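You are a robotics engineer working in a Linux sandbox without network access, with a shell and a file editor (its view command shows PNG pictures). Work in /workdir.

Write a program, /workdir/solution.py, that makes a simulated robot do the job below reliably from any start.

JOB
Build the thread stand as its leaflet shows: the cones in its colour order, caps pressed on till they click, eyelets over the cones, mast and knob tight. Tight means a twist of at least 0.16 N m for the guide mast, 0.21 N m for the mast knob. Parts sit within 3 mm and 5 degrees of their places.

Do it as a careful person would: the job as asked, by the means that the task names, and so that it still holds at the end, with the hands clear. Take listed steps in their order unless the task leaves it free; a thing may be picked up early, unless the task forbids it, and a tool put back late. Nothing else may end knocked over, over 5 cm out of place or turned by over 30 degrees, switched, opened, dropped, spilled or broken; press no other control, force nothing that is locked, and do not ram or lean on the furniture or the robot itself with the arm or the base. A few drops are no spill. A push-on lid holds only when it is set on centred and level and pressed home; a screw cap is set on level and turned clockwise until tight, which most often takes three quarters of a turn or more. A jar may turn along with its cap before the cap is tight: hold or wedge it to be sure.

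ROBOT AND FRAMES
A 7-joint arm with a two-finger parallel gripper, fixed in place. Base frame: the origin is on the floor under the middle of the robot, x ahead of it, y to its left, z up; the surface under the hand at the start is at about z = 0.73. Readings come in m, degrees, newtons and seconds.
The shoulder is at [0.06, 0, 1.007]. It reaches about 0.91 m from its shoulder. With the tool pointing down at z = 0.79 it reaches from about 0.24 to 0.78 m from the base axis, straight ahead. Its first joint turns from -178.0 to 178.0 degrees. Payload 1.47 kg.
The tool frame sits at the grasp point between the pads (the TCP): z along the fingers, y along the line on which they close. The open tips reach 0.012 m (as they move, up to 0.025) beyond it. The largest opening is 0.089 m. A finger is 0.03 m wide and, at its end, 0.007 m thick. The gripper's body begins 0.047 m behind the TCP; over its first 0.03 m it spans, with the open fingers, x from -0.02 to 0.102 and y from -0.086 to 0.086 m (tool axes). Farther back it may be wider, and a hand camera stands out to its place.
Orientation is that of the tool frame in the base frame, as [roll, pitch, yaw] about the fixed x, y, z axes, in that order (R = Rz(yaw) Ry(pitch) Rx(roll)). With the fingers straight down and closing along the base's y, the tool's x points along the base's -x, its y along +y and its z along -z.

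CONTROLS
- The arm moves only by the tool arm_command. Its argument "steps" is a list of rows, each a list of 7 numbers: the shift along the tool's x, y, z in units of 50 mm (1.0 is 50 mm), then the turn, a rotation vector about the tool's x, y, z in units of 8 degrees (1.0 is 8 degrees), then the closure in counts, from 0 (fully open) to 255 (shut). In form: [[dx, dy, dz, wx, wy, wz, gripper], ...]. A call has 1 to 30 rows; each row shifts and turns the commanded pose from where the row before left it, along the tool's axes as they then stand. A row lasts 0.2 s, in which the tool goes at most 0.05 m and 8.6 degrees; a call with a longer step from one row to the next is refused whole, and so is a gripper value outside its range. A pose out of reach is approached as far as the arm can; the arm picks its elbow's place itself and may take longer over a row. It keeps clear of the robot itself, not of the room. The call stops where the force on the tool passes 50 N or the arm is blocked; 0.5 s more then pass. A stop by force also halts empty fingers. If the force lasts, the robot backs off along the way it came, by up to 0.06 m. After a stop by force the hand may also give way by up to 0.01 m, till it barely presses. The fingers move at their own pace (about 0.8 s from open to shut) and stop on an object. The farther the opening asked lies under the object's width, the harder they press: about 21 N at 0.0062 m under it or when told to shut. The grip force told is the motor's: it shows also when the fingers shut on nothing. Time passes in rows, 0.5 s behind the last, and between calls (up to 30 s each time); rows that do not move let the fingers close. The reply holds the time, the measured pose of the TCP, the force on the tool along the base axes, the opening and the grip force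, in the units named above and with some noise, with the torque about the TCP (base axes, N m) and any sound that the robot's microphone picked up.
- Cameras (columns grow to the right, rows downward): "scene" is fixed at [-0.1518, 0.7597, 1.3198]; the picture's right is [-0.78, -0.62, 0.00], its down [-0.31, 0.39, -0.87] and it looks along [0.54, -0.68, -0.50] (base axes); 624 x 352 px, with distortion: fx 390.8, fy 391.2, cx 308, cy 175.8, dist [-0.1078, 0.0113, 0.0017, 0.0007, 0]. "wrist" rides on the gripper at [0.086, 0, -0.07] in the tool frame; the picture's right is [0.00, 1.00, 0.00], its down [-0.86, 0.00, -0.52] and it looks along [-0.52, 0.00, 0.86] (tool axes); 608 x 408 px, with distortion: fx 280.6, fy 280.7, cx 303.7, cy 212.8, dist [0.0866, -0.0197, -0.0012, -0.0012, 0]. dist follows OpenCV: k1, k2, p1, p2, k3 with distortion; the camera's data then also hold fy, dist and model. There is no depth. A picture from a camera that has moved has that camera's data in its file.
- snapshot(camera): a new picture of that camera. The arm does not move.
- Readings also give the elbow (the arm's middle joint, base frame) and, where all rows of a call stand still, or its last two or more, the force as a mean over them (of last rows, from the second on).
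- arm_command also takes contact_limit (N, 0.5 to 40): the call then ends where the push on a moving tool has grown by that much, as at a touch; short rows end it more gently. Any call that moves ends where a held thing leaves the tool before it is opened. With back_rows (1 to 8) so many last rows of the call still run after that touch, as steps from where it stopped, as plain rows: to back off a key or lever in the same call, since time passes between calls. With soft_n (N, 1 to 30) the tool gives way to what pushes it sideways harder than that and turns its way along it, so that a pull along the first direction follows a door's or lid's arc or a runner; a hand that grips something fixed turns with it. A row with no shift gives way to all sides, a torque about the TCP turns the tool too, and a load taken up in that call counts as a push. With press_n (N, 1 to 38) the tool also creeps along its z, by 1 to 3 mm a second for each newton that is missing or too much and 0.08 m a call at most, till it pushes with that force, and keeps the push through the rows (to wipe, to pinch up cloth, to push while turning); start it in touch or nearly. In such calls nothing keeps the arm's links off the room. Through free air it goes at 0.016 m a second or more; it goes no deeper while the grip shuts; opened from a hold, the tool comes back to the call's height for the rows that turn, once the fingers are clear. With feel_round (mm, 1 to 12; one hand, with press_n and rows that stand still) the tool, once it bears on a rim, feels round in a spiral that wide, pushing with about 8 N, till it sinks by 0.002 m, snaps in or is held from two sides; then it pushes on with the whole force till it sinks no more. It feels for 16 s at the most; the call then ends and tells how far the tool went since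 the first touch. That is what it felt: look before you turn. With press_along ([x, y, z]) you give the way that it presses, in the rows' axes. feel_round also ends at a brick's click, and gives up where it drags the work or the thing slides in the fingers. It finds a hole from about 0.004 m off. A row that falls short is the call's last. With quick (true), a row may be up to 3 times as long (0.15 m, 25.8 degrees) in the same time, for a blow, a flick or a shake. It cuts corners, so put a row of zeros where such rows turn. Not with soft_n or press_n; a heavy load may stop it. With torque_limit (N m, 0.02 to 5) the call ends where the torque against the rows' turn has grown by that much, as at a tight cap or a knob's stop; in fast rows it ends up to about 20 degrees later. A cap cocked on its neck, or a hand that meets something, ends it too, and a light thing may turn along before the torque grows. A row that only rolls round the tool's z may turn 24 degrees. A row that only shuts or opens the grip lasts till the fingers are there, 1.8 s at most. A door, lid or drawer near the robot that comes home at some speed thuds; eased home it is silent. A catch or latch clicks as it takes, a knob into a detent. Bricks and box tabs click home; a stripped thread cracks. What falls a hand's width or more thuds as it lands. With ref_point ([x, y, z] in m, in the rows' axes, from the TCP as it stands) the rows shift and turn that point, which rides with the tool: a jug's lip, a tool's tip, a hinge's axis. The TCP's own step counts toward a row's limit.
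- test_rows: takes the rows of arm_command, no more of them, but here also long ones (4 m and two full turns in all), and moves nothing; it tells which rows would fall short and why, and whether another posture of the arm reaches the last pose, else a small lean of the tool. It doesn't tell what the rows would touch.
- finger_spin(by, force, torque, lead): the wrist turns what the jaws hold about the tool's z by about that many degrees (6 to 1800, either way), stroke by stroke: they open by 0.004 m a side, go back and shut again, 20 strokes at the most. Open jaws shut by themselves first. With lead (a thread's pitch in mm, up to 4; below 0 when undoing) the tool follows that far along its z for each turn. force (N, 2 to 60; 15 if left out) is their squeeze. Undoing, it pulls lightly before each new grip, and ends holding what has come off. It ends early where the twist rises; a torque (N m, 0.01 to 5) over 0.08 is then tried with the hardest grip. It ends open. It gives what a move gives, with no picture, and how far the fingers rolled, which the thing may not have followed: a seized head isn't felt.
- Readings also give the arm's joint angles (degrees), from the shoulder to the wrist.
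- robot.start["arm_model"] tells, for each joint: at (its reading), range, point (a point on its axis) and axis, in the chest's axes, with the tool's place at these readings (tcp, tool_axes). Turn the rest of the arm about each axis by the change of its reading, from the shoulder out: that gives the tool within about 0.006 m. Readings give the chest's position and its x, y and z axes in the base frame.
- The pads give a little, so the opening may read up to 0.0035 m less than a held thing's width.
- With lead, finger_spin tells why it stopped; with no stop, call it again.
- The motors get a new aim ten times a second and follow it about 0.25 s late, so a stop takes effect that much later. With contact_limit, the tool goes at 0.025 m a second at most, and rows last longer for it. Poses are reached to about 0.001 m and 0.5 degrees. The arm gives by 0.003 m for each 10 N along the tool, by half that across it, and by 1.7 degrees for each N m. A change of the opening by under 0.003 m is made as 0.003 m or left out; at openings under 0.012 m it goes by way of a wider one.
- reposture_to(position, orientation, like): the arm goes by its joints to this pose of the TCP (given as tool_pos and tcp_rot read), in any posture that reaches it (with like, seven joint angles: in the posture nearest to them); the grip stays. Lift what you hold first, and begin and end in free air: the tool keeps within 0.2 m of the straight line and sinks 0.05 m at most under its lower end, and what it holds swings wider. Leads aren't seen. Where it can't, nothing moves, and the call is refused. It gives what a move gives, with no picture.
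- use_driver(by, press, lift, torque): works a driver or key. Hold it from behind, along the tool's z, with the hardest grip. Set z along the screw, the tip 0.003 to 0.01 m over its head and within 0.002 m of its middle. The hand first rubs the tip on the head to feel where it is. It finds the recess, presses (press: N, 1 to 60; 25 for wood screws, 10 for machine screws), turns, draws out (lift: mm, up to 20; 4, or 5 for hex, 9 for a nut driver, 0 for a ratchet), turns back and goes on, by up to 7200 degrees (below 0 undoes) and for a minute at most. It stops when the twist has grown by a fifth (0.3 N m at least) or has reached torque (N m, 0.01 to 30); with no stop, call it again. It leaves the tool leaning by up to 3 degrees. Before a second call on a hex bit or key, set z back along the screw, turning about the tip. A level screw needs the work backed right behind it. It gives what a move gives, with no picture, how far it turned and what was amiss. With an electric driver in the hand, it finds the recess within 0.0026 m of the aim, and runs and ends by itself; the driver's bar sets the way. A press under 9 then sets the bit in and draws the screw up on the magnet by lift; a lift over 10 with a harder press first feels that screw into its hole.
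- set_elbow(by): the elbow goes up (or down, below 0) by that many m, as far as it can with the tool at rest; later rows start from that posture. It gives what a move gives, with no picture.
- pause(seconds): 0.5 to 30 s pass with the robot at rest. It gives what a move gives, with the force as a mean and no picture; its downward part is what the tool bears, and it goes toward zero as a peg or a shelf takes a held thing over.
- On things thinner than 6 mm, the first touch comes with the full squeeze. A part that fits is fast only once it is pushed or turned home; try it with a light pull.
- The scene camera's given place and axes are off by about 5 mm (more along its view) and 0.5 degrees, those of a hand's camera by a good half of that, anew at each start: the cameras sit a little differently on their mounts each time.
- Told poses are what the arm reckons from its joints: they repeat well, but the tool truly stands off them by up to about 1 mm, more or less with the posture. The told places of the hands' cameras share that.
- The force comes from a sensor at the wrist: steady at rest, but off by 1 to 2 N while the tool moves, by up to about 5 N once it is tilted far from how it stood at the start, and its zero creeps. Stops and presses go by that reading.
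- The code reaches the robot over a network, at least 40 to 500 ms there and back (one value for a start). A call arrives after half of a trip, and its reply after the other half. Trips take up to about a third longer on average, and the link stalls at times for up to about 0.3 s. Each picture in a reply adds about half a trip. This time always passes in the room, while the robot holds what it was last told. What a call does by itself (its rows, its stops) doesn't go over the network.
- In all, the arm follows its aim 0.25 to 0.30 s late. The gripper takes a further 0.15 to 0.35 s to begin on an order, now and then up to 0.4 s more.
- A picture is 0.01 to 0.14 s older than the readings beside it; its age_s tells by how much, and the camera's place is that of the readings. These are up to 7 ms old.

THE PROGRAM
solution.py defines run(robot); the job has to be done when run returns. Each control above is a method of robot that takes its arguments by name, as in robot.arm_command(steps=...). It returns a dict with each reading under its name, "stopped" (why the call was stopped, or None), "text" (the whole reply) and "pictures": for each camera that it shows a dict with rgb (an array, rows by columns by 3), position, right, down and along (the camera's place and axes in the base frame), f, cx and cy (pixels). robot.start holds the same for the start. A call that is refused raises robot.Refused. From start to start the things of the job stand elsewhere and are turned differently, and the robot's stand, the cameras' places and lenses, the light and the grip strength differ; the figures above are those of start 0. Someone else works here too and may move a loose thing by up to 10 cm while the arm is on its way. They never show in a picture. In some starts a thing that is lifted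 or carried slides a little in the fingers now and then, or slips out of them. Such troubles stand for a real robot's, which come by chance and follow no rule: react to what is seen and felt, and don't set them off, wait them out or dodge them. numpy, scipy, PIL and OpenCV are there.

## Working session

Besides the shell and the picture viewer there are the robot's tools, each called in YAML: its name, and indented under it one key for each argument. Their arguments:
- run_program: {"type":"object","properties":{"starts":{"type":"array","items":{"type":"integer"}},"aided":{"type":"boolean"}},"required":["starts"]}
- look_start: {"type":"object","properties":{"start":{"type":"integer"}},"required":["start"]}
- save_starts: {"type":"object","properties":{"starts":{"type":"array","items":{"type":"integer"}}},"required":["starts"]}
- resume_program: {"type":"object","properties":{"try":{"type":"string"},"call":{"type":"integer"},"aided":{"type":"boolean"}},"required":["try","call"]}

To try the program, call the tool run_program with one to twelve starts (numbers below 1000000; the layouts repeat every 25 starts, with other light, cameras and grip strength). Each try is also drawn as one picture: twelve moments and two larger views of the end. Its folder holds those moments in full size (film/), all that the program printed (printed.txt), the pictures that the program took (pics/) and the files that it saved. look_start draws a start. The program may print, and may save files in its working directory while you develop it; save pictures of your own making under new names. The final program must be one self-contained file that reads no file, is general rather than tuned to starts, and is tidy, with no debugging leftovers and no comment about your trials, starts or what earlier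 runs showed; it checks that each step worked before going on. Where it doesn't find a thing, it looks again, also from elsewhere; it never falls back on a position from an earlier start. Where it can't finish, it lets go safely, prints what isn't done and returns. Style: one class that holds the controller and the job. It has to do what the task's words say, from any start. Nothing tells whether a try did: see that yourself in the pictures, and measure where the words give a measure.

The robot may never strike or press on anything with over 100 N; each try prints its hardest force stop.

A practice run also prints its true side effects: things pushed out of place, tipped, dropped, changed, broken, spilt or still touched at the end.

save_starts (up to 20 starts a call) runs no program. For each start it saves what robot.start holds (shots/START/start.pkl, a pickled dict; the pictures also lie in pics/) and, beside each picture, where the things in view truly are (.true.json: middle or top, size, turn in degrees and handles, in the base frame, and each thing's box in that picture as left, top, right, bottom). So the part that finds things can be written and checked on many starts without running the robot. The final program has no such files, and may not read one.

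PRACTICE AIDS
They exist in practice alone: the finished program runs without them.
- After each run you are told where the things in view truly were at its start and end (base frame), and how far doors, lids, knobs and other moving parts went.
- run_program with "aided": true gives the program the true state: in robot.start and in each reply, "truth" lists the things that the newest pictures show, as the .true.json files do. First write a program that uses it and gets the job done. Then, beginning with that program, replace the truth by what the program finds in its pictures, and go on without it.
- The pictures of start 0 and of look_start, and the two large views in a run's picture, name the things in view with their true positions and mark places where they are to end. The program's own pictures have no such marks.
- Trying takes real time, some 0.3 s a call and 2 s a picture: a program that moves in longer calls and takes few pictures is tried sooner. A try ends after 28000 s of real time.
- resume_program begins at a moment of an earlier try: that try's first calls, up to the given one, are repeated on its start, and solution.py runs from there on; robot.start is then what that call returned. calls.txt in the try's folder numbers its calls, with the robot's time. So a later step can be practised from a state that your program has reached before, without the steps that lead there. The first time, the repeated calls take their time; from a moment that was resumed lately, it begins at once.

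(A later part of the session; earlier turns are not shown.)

View /workdir/v/sc.png

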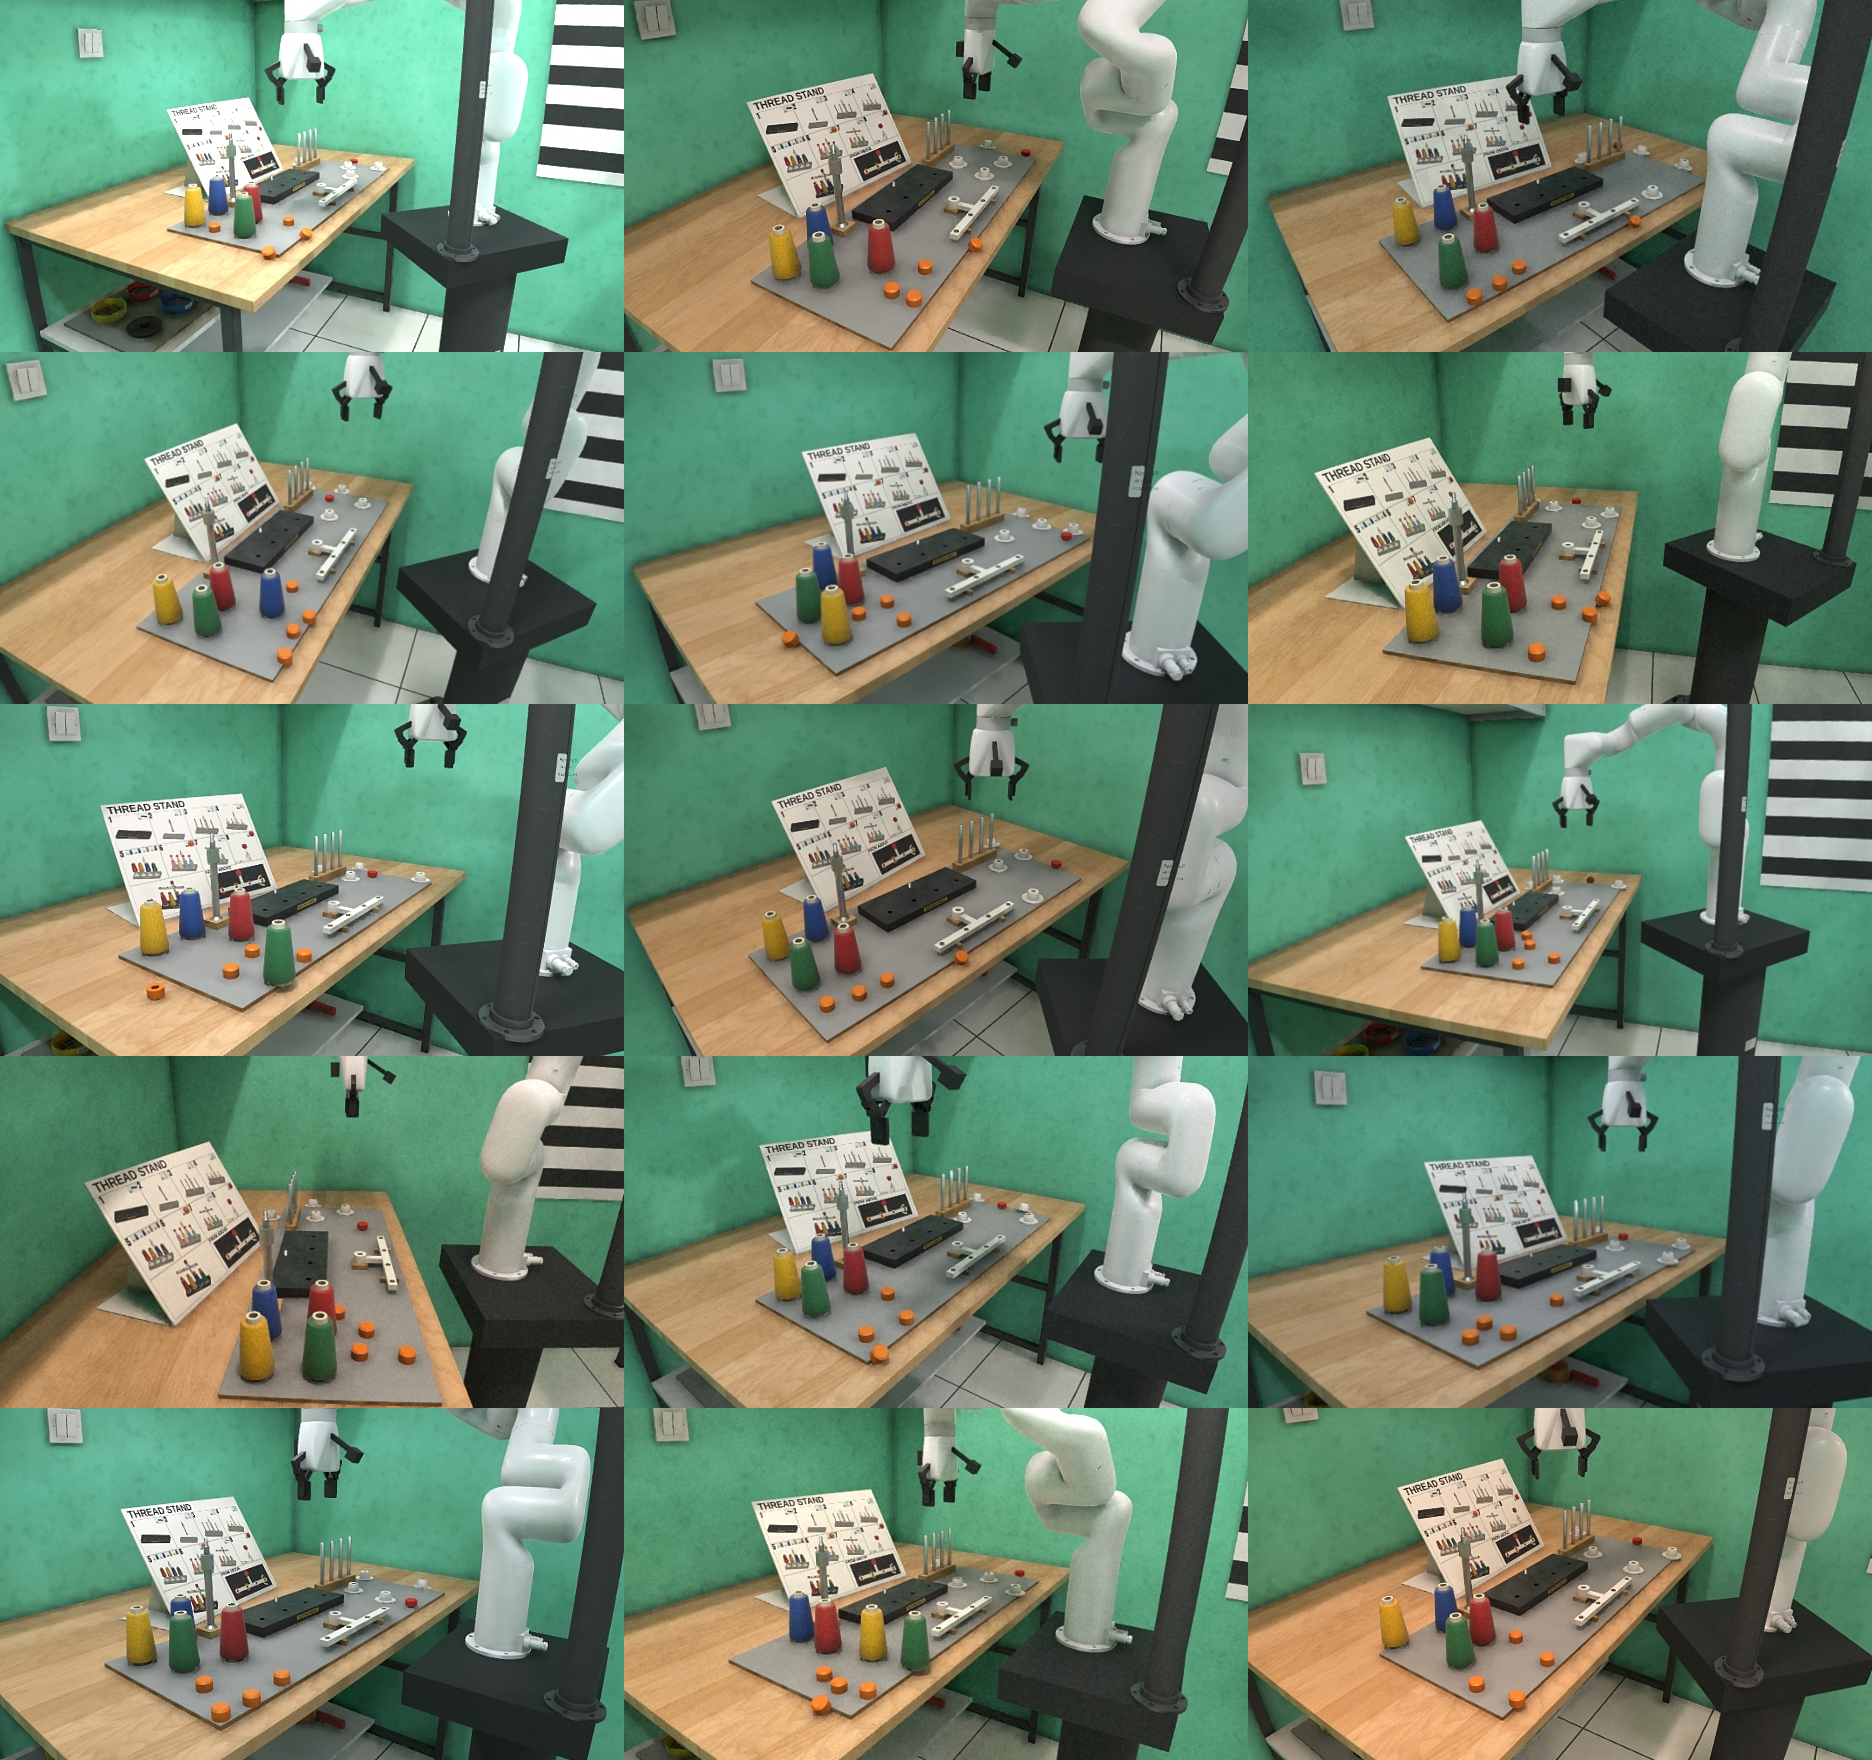

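```bash
cd /workdir && cat > dev.py <<'EOF'
import numpy as np, json, os, pickle
from scipy.spatial.transform import Rotation as Rot

def pose(r):
    return np.array(r['tool_pos']), Rot.from_euler('xyz', r['tcp_rot'], degrees=True).as_matrix()
def down(yaw, pitch=0):
    return (Rot.from_euler('z', yaw, degrees=True)*Rot.from_euler('y', pitch, degrees=True)).as_matrix() @ np.diag([-1,1,-1.])

class C:
    def __init__(s, robot):
        s.robot=robot; s.r=robot.start; s.g=0; s.n=0
    def show(s,tag=''):
        r=s.r
        extra=[l for l in r['text'].split('\n') if l.split(':')[0] not in ('t','tool_pos','tcp_rot','contact_force','torque','opening','grip_force','joint angles','elbow','chest position','chest axes',"joints allow a turn about the tool's z of")]
        print(tag,r['t'],r['tool_pos'],r['tcp_rot'],'F',r['contact_force'],'T',r['torque'],'o',r['opening'],r['grip_force'],'J',r['joint angles'],r['stopped'],extra)
    def rows(s,p,R,step=0.04):
        p0,R0=pose(s.r)
        rv=Rot.from_matrix(R0.T@R).as_rotvec()
        n=int(max(1,np.ceil(np.linalg.norm(p-p0)/step),np.ceil(np.degrees(np.linalg.norm(rv))/7.5)))
        rows=[];Rk=R0
        for k in range(n):
            rows.append(list(Rk.T@(np.array(p)-p0)/n/0.05)+list(np.degrees(rv)/n/8)+[s.g])
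            Rk=Rk@Rot.from_rotvec(rv/n).as_matrix()
        return [[float(v) for v in r] for r in rows]
    def move(s, p, R, step=0.04, tag='', **kw):
        rows=s.rows(np.array(p),R,step)
        for i in range(0,len(rows),30):
            s.r=s.robot.arm_command(steps=rows[i:i+30],**kw)
        s.show(tag+' move %s'%np.round(p,4))
    def cmd(s,rows,tag='',**kw):
        s.r=s.robot.arm_command(steps=[[float(v) for v in r]+([s.g] if len(r)==6 else []) for r in rows],**kw); s.show(tag)
    def grip(s,g):
        s.g=g; s.cmd([[0]*6],'grip %s'%g)
    def snap(s,name='',cam='wrist'):
        r=s.robot.snapshot(camera=cam)
        pickle.dump(dict(pic=r['pictures'][cam],r={k:v for k,v in s.r.items() if k not in('pictures','truth')},truth=r.get('truth')),open('s%03d_%s.pkl'%(s.n,name),'wb')); s.n+=1
        return r
    def via(s,p,R,z=1.03):
        p0,R0=pose(s.r)
        if p0[2]<z-0.005: s.move([p0[0],p0[1],z],R0)
        s.move([p[0],p[1],max(z,p[2])],R)
        if p[2]<z: s.move(p,R)
EOF
cat > solution.py <<'EOF'
import sys; sys.path.insert(0,'/workdir')
from dev import *
def run(robot):
    c=C(robot)
    # base views
    for yaw in (0,60,-60,120,-120):
        R=down(yaw)
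        c.move([0.50,0.05,1.0],R) if yaw else c.via([0.50,0.05,1.0],R); c.snap('base')
    c.move([0.50,0.05,1.0],down(-40))
    c.move([0.52,0.03,0.86],down(0)); c.snap('base')
    c.move([0.57,0.05,0.81],down(0)); c.snap('stud')
    c.move([0.52,0.0,0.83],down(0,-30)); c.snap('stud')
    c.move([0.54,0.05,0.84],down(0,-30)); c.snap('stud')
    # mast
    c.move([0.52,0.05,0.93],down(0,-30));
    c.move([0.52,0.17,0.96],down(45,-40)); c.snap('mast')
    c.move([0.52,0.17,0.90],down(45,-40)); c.snap('mast')
    c.move([0.52,0.17,0.85],down(45,-30)); c.snap('mast')
    c.move([0.52,0.12,1.0],down(45,0));
    c.move([0.565,0.24,0.99],down(0)); c.snap('mast')
    c.move([0.565,0.24,0.99],down(60)); c.snap('mast')
    # cones
    c.via([0.383,0.305,0.87],down(0)); c.snap('cone')
    c.via([0.383,0.305,0.87],down(90),0.9); c.snap('cone')
    c.via([0.383,0.24,0.87],down(90,-30),0.9); c.snap('cone')
    # caps
    c.via([0.342,0.481,0.79],down(90),0.9); c.snap('cap')
    c.via([0.342,0.481,0.79],down(20),0.85); c.snap('cap')
    # guide
    c.via([0.36,0.05,0.86],down(0),0.95); c.snap('guide')
    c.via([0.40,0.05,0.82],down(0),0.82); c.snap('guide')
    c.via([0.39,0.05,0.82],down(-90),0.82); c.snap('guide')
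    c.via([0.39,0.08,0.84],down(-90,-30),0.84); c.snap('guide')
    # seat
    c.via([0.416,-0.272,0.79],down(-30),0.9); c.snap('seat')
    c.via([0.416,-0.272,0.79],down(-110),0.79); c.snap('seat')
    c.via([0.416,-0.25,0.82],down(-90,-30),0.82); c.snap('seat')
    c.via([0.50,-0.22,0.90],down(0,-30),0.92); c.snap('pins')
    c.via([0.565,-0.197,0.91],down(0),0.92); c.snap('pins')
    c.via([0.565,-0.197,0.91],down(-70),0.92); c.snap('pins')
    c.via([0.40,-0.35,0.95],down(-30),0.95); c.snap('knob')
    c.snap('x','scene')
EOF
cat > sheet.py <<'EOF'
import sys,glob,pickle,cv2,numpy as np
def load(f): return pickle.load(open(f,'rb'))
def sheet(ims,cols,out,scale=1,names=None):
    h=max(i.shape[0] for i in ims); w=max(i.shape[1] for i in ims)
    rows=(len(ims)+cols-1)//cols
    S=np.zeros((rows*h,cols*w,3),np.uint8)
    for k,i in enumerate(ims):
        i=np.ascontiguousarray(i).copy()
        if names: cv2.putText(i,str(names[k]),(3,12),0,0.45,(255,255,0),1)
        S[k//cols*h:k//cols*h+i.shape[0],k%cols*w:k%cols*w+i.shape[1]]=i
    if scale!=1: S=cv2.resize(S,None,fx=scale,fy=scale,interpolation=cv2.INTER_CUBIC if scale>1 else cv2.INTER_AREA)
    cv2.imwrite(out,S[...,::-1])
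if __name__=='__main__':
    d=sys.argv[1]; idx=eval(sys.argv[2]); cols=int(sys.argv[3]); sc=float(sys.argv[4])
    crop=eval(sys.argv[5]) if len(sys.argv)>5 else None
    fs=[glob.glob(f'{d}/s{i:03d}_*.pkl')[0] for i in idx]
    ims=[load(f)['pic']['rgb'] for f in fs]
    if crop: ims=[i[crop[1]:crop[3],crop[0]:crop[2]] for i in ims]
    sheet(ims,cols,'v/a.png',sc,[f.split('/')[-1][:-4] for f in fs])
EOF
```

```text
(no output)
```

run_program:
  starts: [0]

```text
start 0: the program ran to its end; ended at 119 s after 86 calls; force stops 0; side effects: none; picture: runs/005_start0/film.png
truly, at the start (base frame, m): spool pin middle [0.565, -0.151, 0.81], turned -90.0 degrees; cone seat middle [0.47, -0.175, 0.751], turned -90.0 degrees; red thread cone middle [0.478, 0.33, 0.791], turned 125.0 degrees; spool pin middle [0.565, -0.197, 0.81], turned -90.0 degrees; cone seat middle [0.416, -0.272, 0.751], turned 50.0 degrees; yellow thread cone middle [0.383, 0.305, 0.791], turned -105.0 degrees; spool pin middle [0.565, -0.243, 0.81], turned -90.0 degrees; cone seat middle [0.304, -0.206, 0.751], turned -39.0 degrees; blue thread cone middle [0.56, 0.325, 0.791], turned -90.0 degrees; spool pin middle [0.565, -0.289, 0.81], turned -90.0 degrees; cone seat middle [0.643, -0.353, 0.742], turned 85.0 degrees; green thread cone middle [0.298, 0.288, 0.791], turned 5.0 degrees; thread guide middle [0.358, 0.05, 0.761], turned -90.0 degrees; spool cap middle [0.342, 0.481, 0.744], turned 133.0 degrees; spool cap middle [0.403, 0.414, 0.748], turned 8.0 degrees; spool cap middle [0.305, 0.412, 0.748], turned -52.0 degrees
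truly, at the end (base frame, m): spool pin middle [0.565, -0.151, 0.81], turned -90.0 degrees; cone seat middle [0.47, -0.175, 0.751], turned -90.0 degrees; red thread cone middle [0.478, 0.33, 0.791], turned 125.0 degrees; spool pin middle [0.565, -0.197, 0.81], turned -90.0 degrees; cone seat middle [0.416, -0.272, 0.751], turned 50.0 degrees; yellow thread cone middle [0.383, 0.305, 0.791], turned -105.0 degrees; spool pin middle [0.565, -0.243, 0.81], turned -90.0 degrees; cone seat middle [0.304, -0.206, 0.751], turned -39.0 degrees; blue thread cone middle [0.56, 0.325, 0.791], turned -90.0 degrees; spool pin middle [0.565, -0.289, 0.81], turned -90.0 degrees; cone seat middle [0.643, -0.353, 0.742], turned 85.0 degrees; green thread cone middle [0.298, 0.288, 0.791], turned 5.0 degrees; thread guide middle [0.358, 0.05, 0.761], turned -90.0 degrees; spool cap middle [0.342, 0.481, 0.744], turned 133.0 degrees; spool cap middle [0.403, 0.414, 0.748], turned 8.0 degrees; spool cap middle [0.305, 0.412, 0.748], turned -52.0 degrees
0.2727  0.82  ] 96.1 [0.4152, -0.2722, 0.8202] [179.8, 0.1, 70.3] F [0.2, -0.3, 0.1] T [0.04, 0.03, -0.01] o 0.0889 0.0 J [66.0, -83.7, -83.4, 125.9, -81.2, 91.4, -57.9] None []
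 move [ 0.416 -0.25   0.82 ] 97.9 [0.4154, -0.2508, 0.8202] [-179.9, 30.0, 90.1] F [0.3, -0.1, 0.2] T [0.03, 0.04, -0.04] o 0.0889 0.0 J [72.1, -71.9, -85.6, 140.7, -100.2, 95.3, -56.7] None []
 move [ 0.4154 -0.2508  0.92  ] 99.8 [0.4151, -0.2503, 0.9196] [-180.0, 29.9, 90.0] F [0.4, 0.1, 0.2] T [0.01, 0.04, -0.04] o 0.0889 0.0 J [69.9, -68.7, -70.3, 136.5, -87.7, 101.7, -62.7] None []
 move [ 0.5  -0.22  0.92] 103.2 [0.5008, -0.2203, 0.9201] [-179.9, 30.2, -179.9] F [0.2, -0.7, 0.1] T [0.08, 0.04, 0.03] o 0.0889 0.1 J [63.9, -91.5, -74.5, 134.9, -90.2, 73.5, -160.1] None []
 move [ 0.5  -0.22  0.9 ] 104.2 [0.5001, -0.2189, 0.8998] [-180.0, 30.0, -179.9] F [0.3, -0.2, 0.2] T [0.03, 0.06, 0.02] o 0.0889 0.2 J [63.1, -92.1, -77.6, 136.0, -92.5, 71.8, -159.9] None []
 move [ 0.5001 -0.2189  0.92  ] 105.7 [0.4994, -0.2198, 0.9203] [-179.9, 30.0, -180.0] F [0.2, -0.4, 0.3] T [0.06, 0.06, 0.02] o 0.0889 0.1 J [63.8, -91.4, -74.4, 135.0, -90.0, 73.7, -160.0] None []
 move [ 0.565 -0.197  0.92 ] 107.5 [0.5651, -0.1973, 0.9203] [180.0, -0.2, -180.0] F [0.5, 0.2, -0.1] T [-0.02, 0.07, -0.01] o 0.0889 0.2 J [98.6, -73.2, -79.8, 98.5, -71.7, 97.3, -160.3] None []
 move [ 0.565 -0.197  0.91 ] 108.6 [0.5648, -0.1961, 0.9099] [180.0, -0.1, -180.0] F [0.3, -0.1, 0.1] T [0.01, 0.04, 0.0] o 0.0889 0.0 J [98.2, -73.8, -80.6, 99.6, -72.4, 96.3, -159.9] None []
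 move [ 0.5648 -0.1961  0.92  ] 110.0 [0.5649, -0.1965, 0.92] [-180.0, 0.1, 180.0] F [0.5, -0.3, -0.3] T [0.03, 0.06, -0.01] o 0.0889 0.0 J [98.3, -73.1, -79.9, 98.9, -71.6, 96.9, -160.2] None []
 move [ 0.565 -0.197  0.92 ] 112.9 [0.5647, -0.1975, 0.9199] [179.8, -0.1, 109.8] F [0.1, 0.0, 0.0] T [0.0, 0.01, -0.01] o 0.0889 0.1 J [97.1, -67.4, -84.0, 99.4, -66.6, 91.6, -91.7] None []
 move [ 0.565 -0.197  0.91 ] 114.1 [0.5655, -0.1955, 0.91] [-179.8, 0.0, 110.6] F [0.2, -0.2, 0.1] T [0.04, 0.03, 0.0] o 0.0889 0.1 J [97.5, -67.8, -85.0, 99.9, -67.3, 91.0, -92.0] None []
 move [ 0.5655 -0.1955  0.95  ] 115.5 [0.5647, -0.196, 0.9498] [-179.8, 0.1, 110.4] F [0.5, -0.3, -0.2] T [0.04, 0.07, 0.0] o 0.0889 0.0 J [98.0, -64.7, -82.3, 96.6, -64.1, 94.3, -93.2] None []
 move [ 0.4  -0.35  0.95] 117.7 [0.4, -0.3499, 0.95] [-180.0, 0.1, 149.9] F [0.6, 0.1, 0.0] T [-0.01, 0.09, -0.01] o 0.0889 0.1 J [66.5, -74.9, -71.5, 108.6, -69.5, 101.9, -150.2] None []
```

```bash
cd /workdir && python3 sheet.py runs/005_start0 "range(5,17)" 3 1
```

```text
(no output)
```

View /workdir/v/a.png

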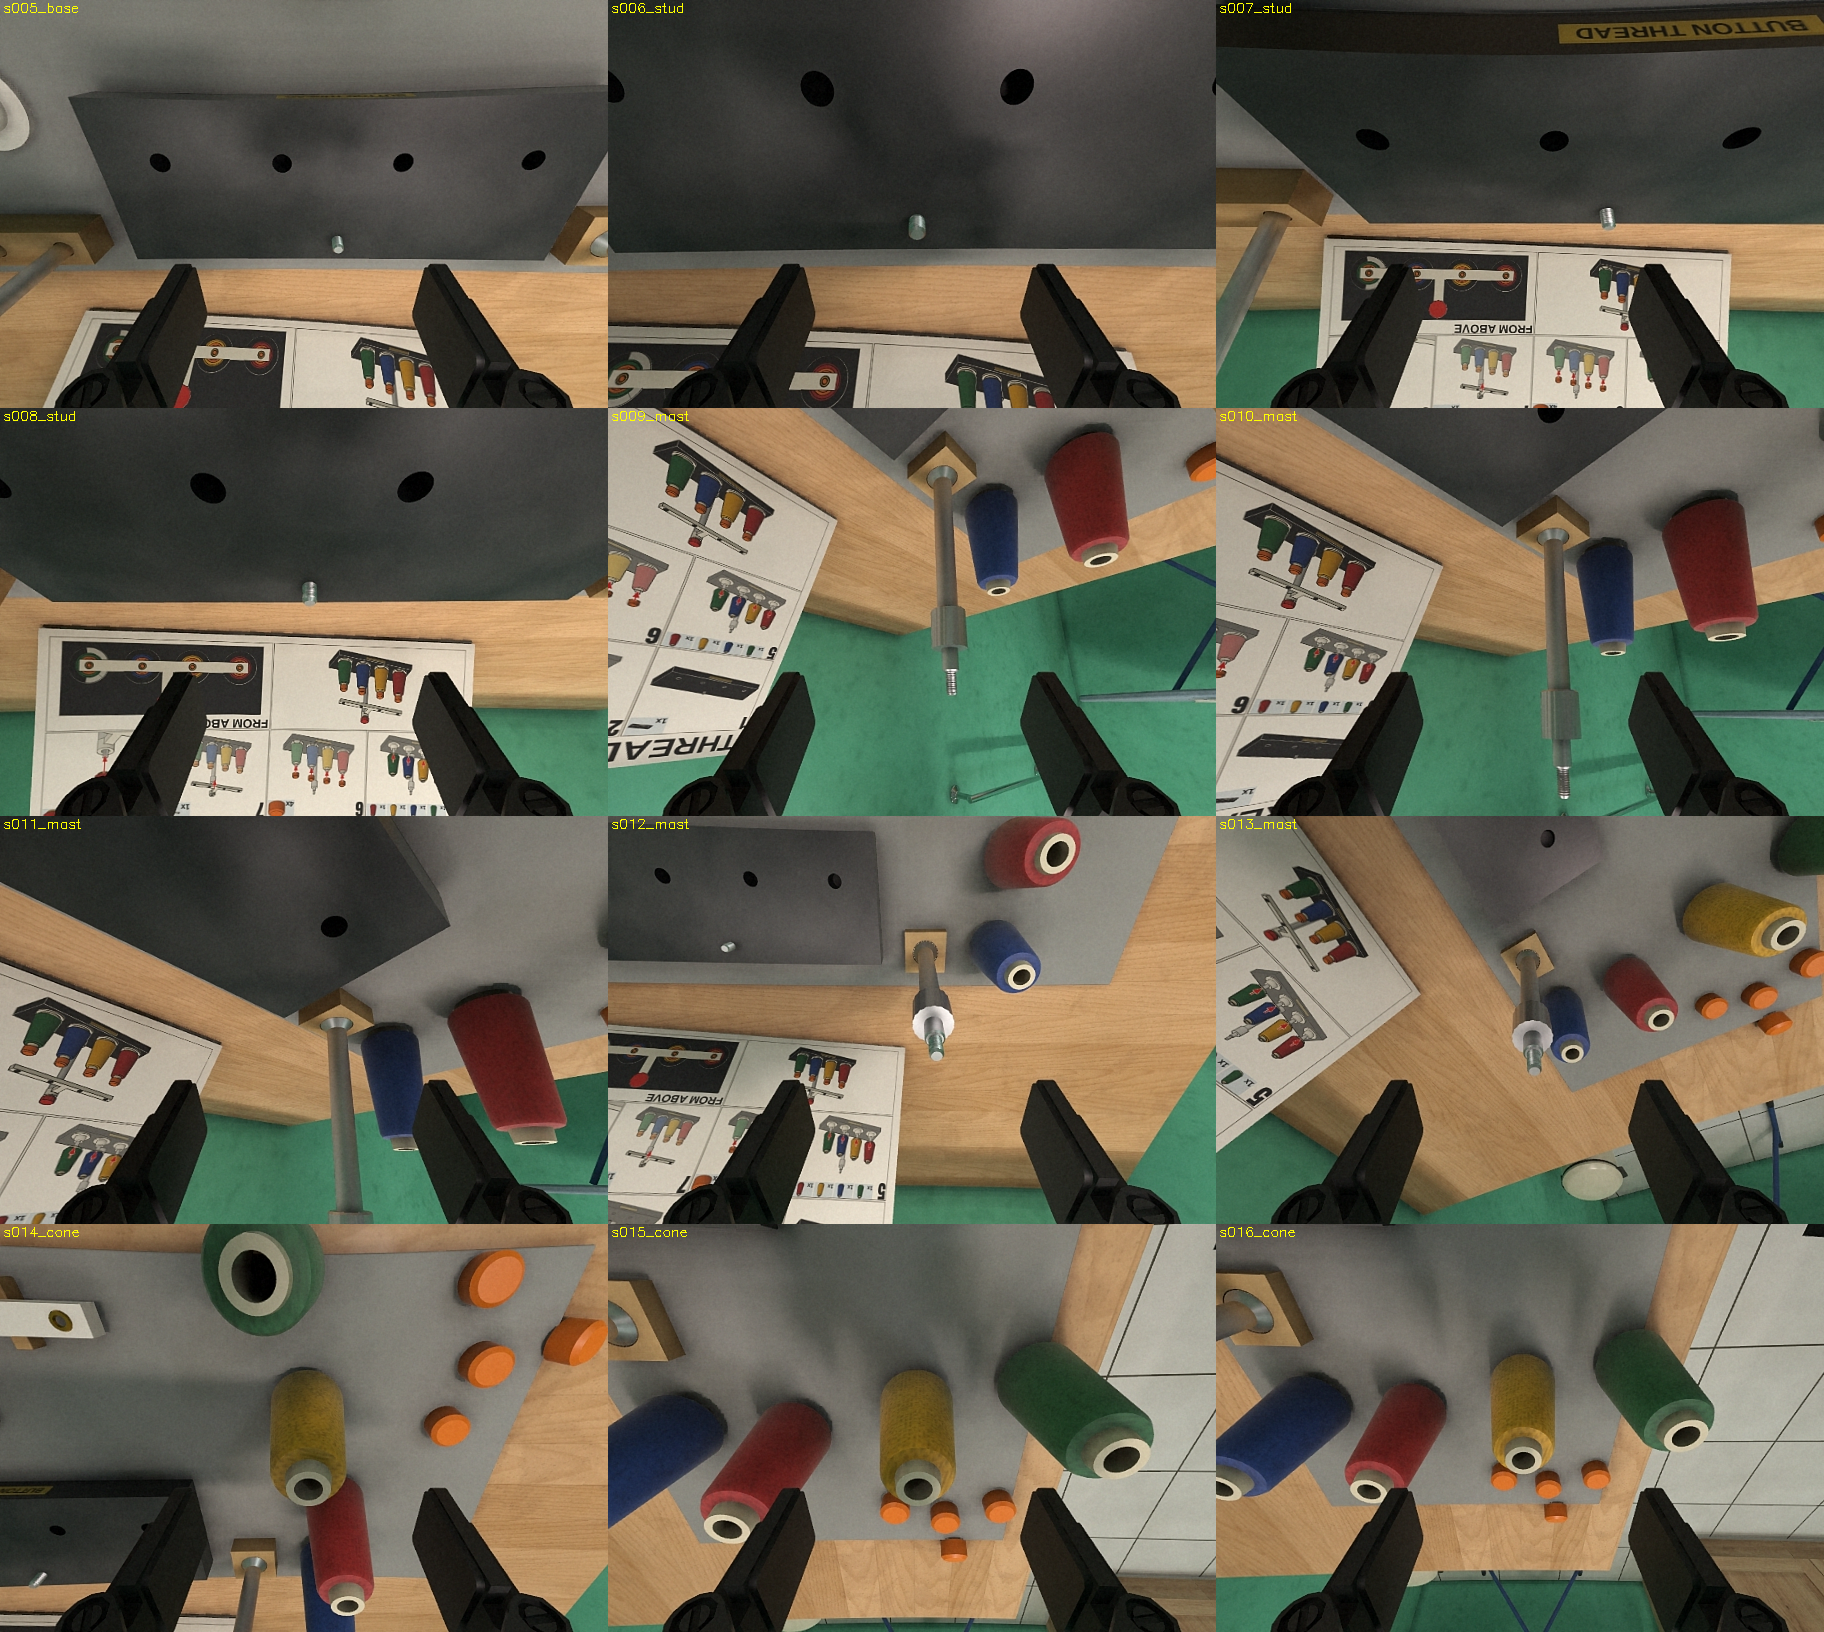

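```bash
cd /workdir && python3 sheet.py runs/005_start0 "[17,18,19,20,21,22,23,24,25,26,27,29]" 3 1
```

```text
(no output)
```

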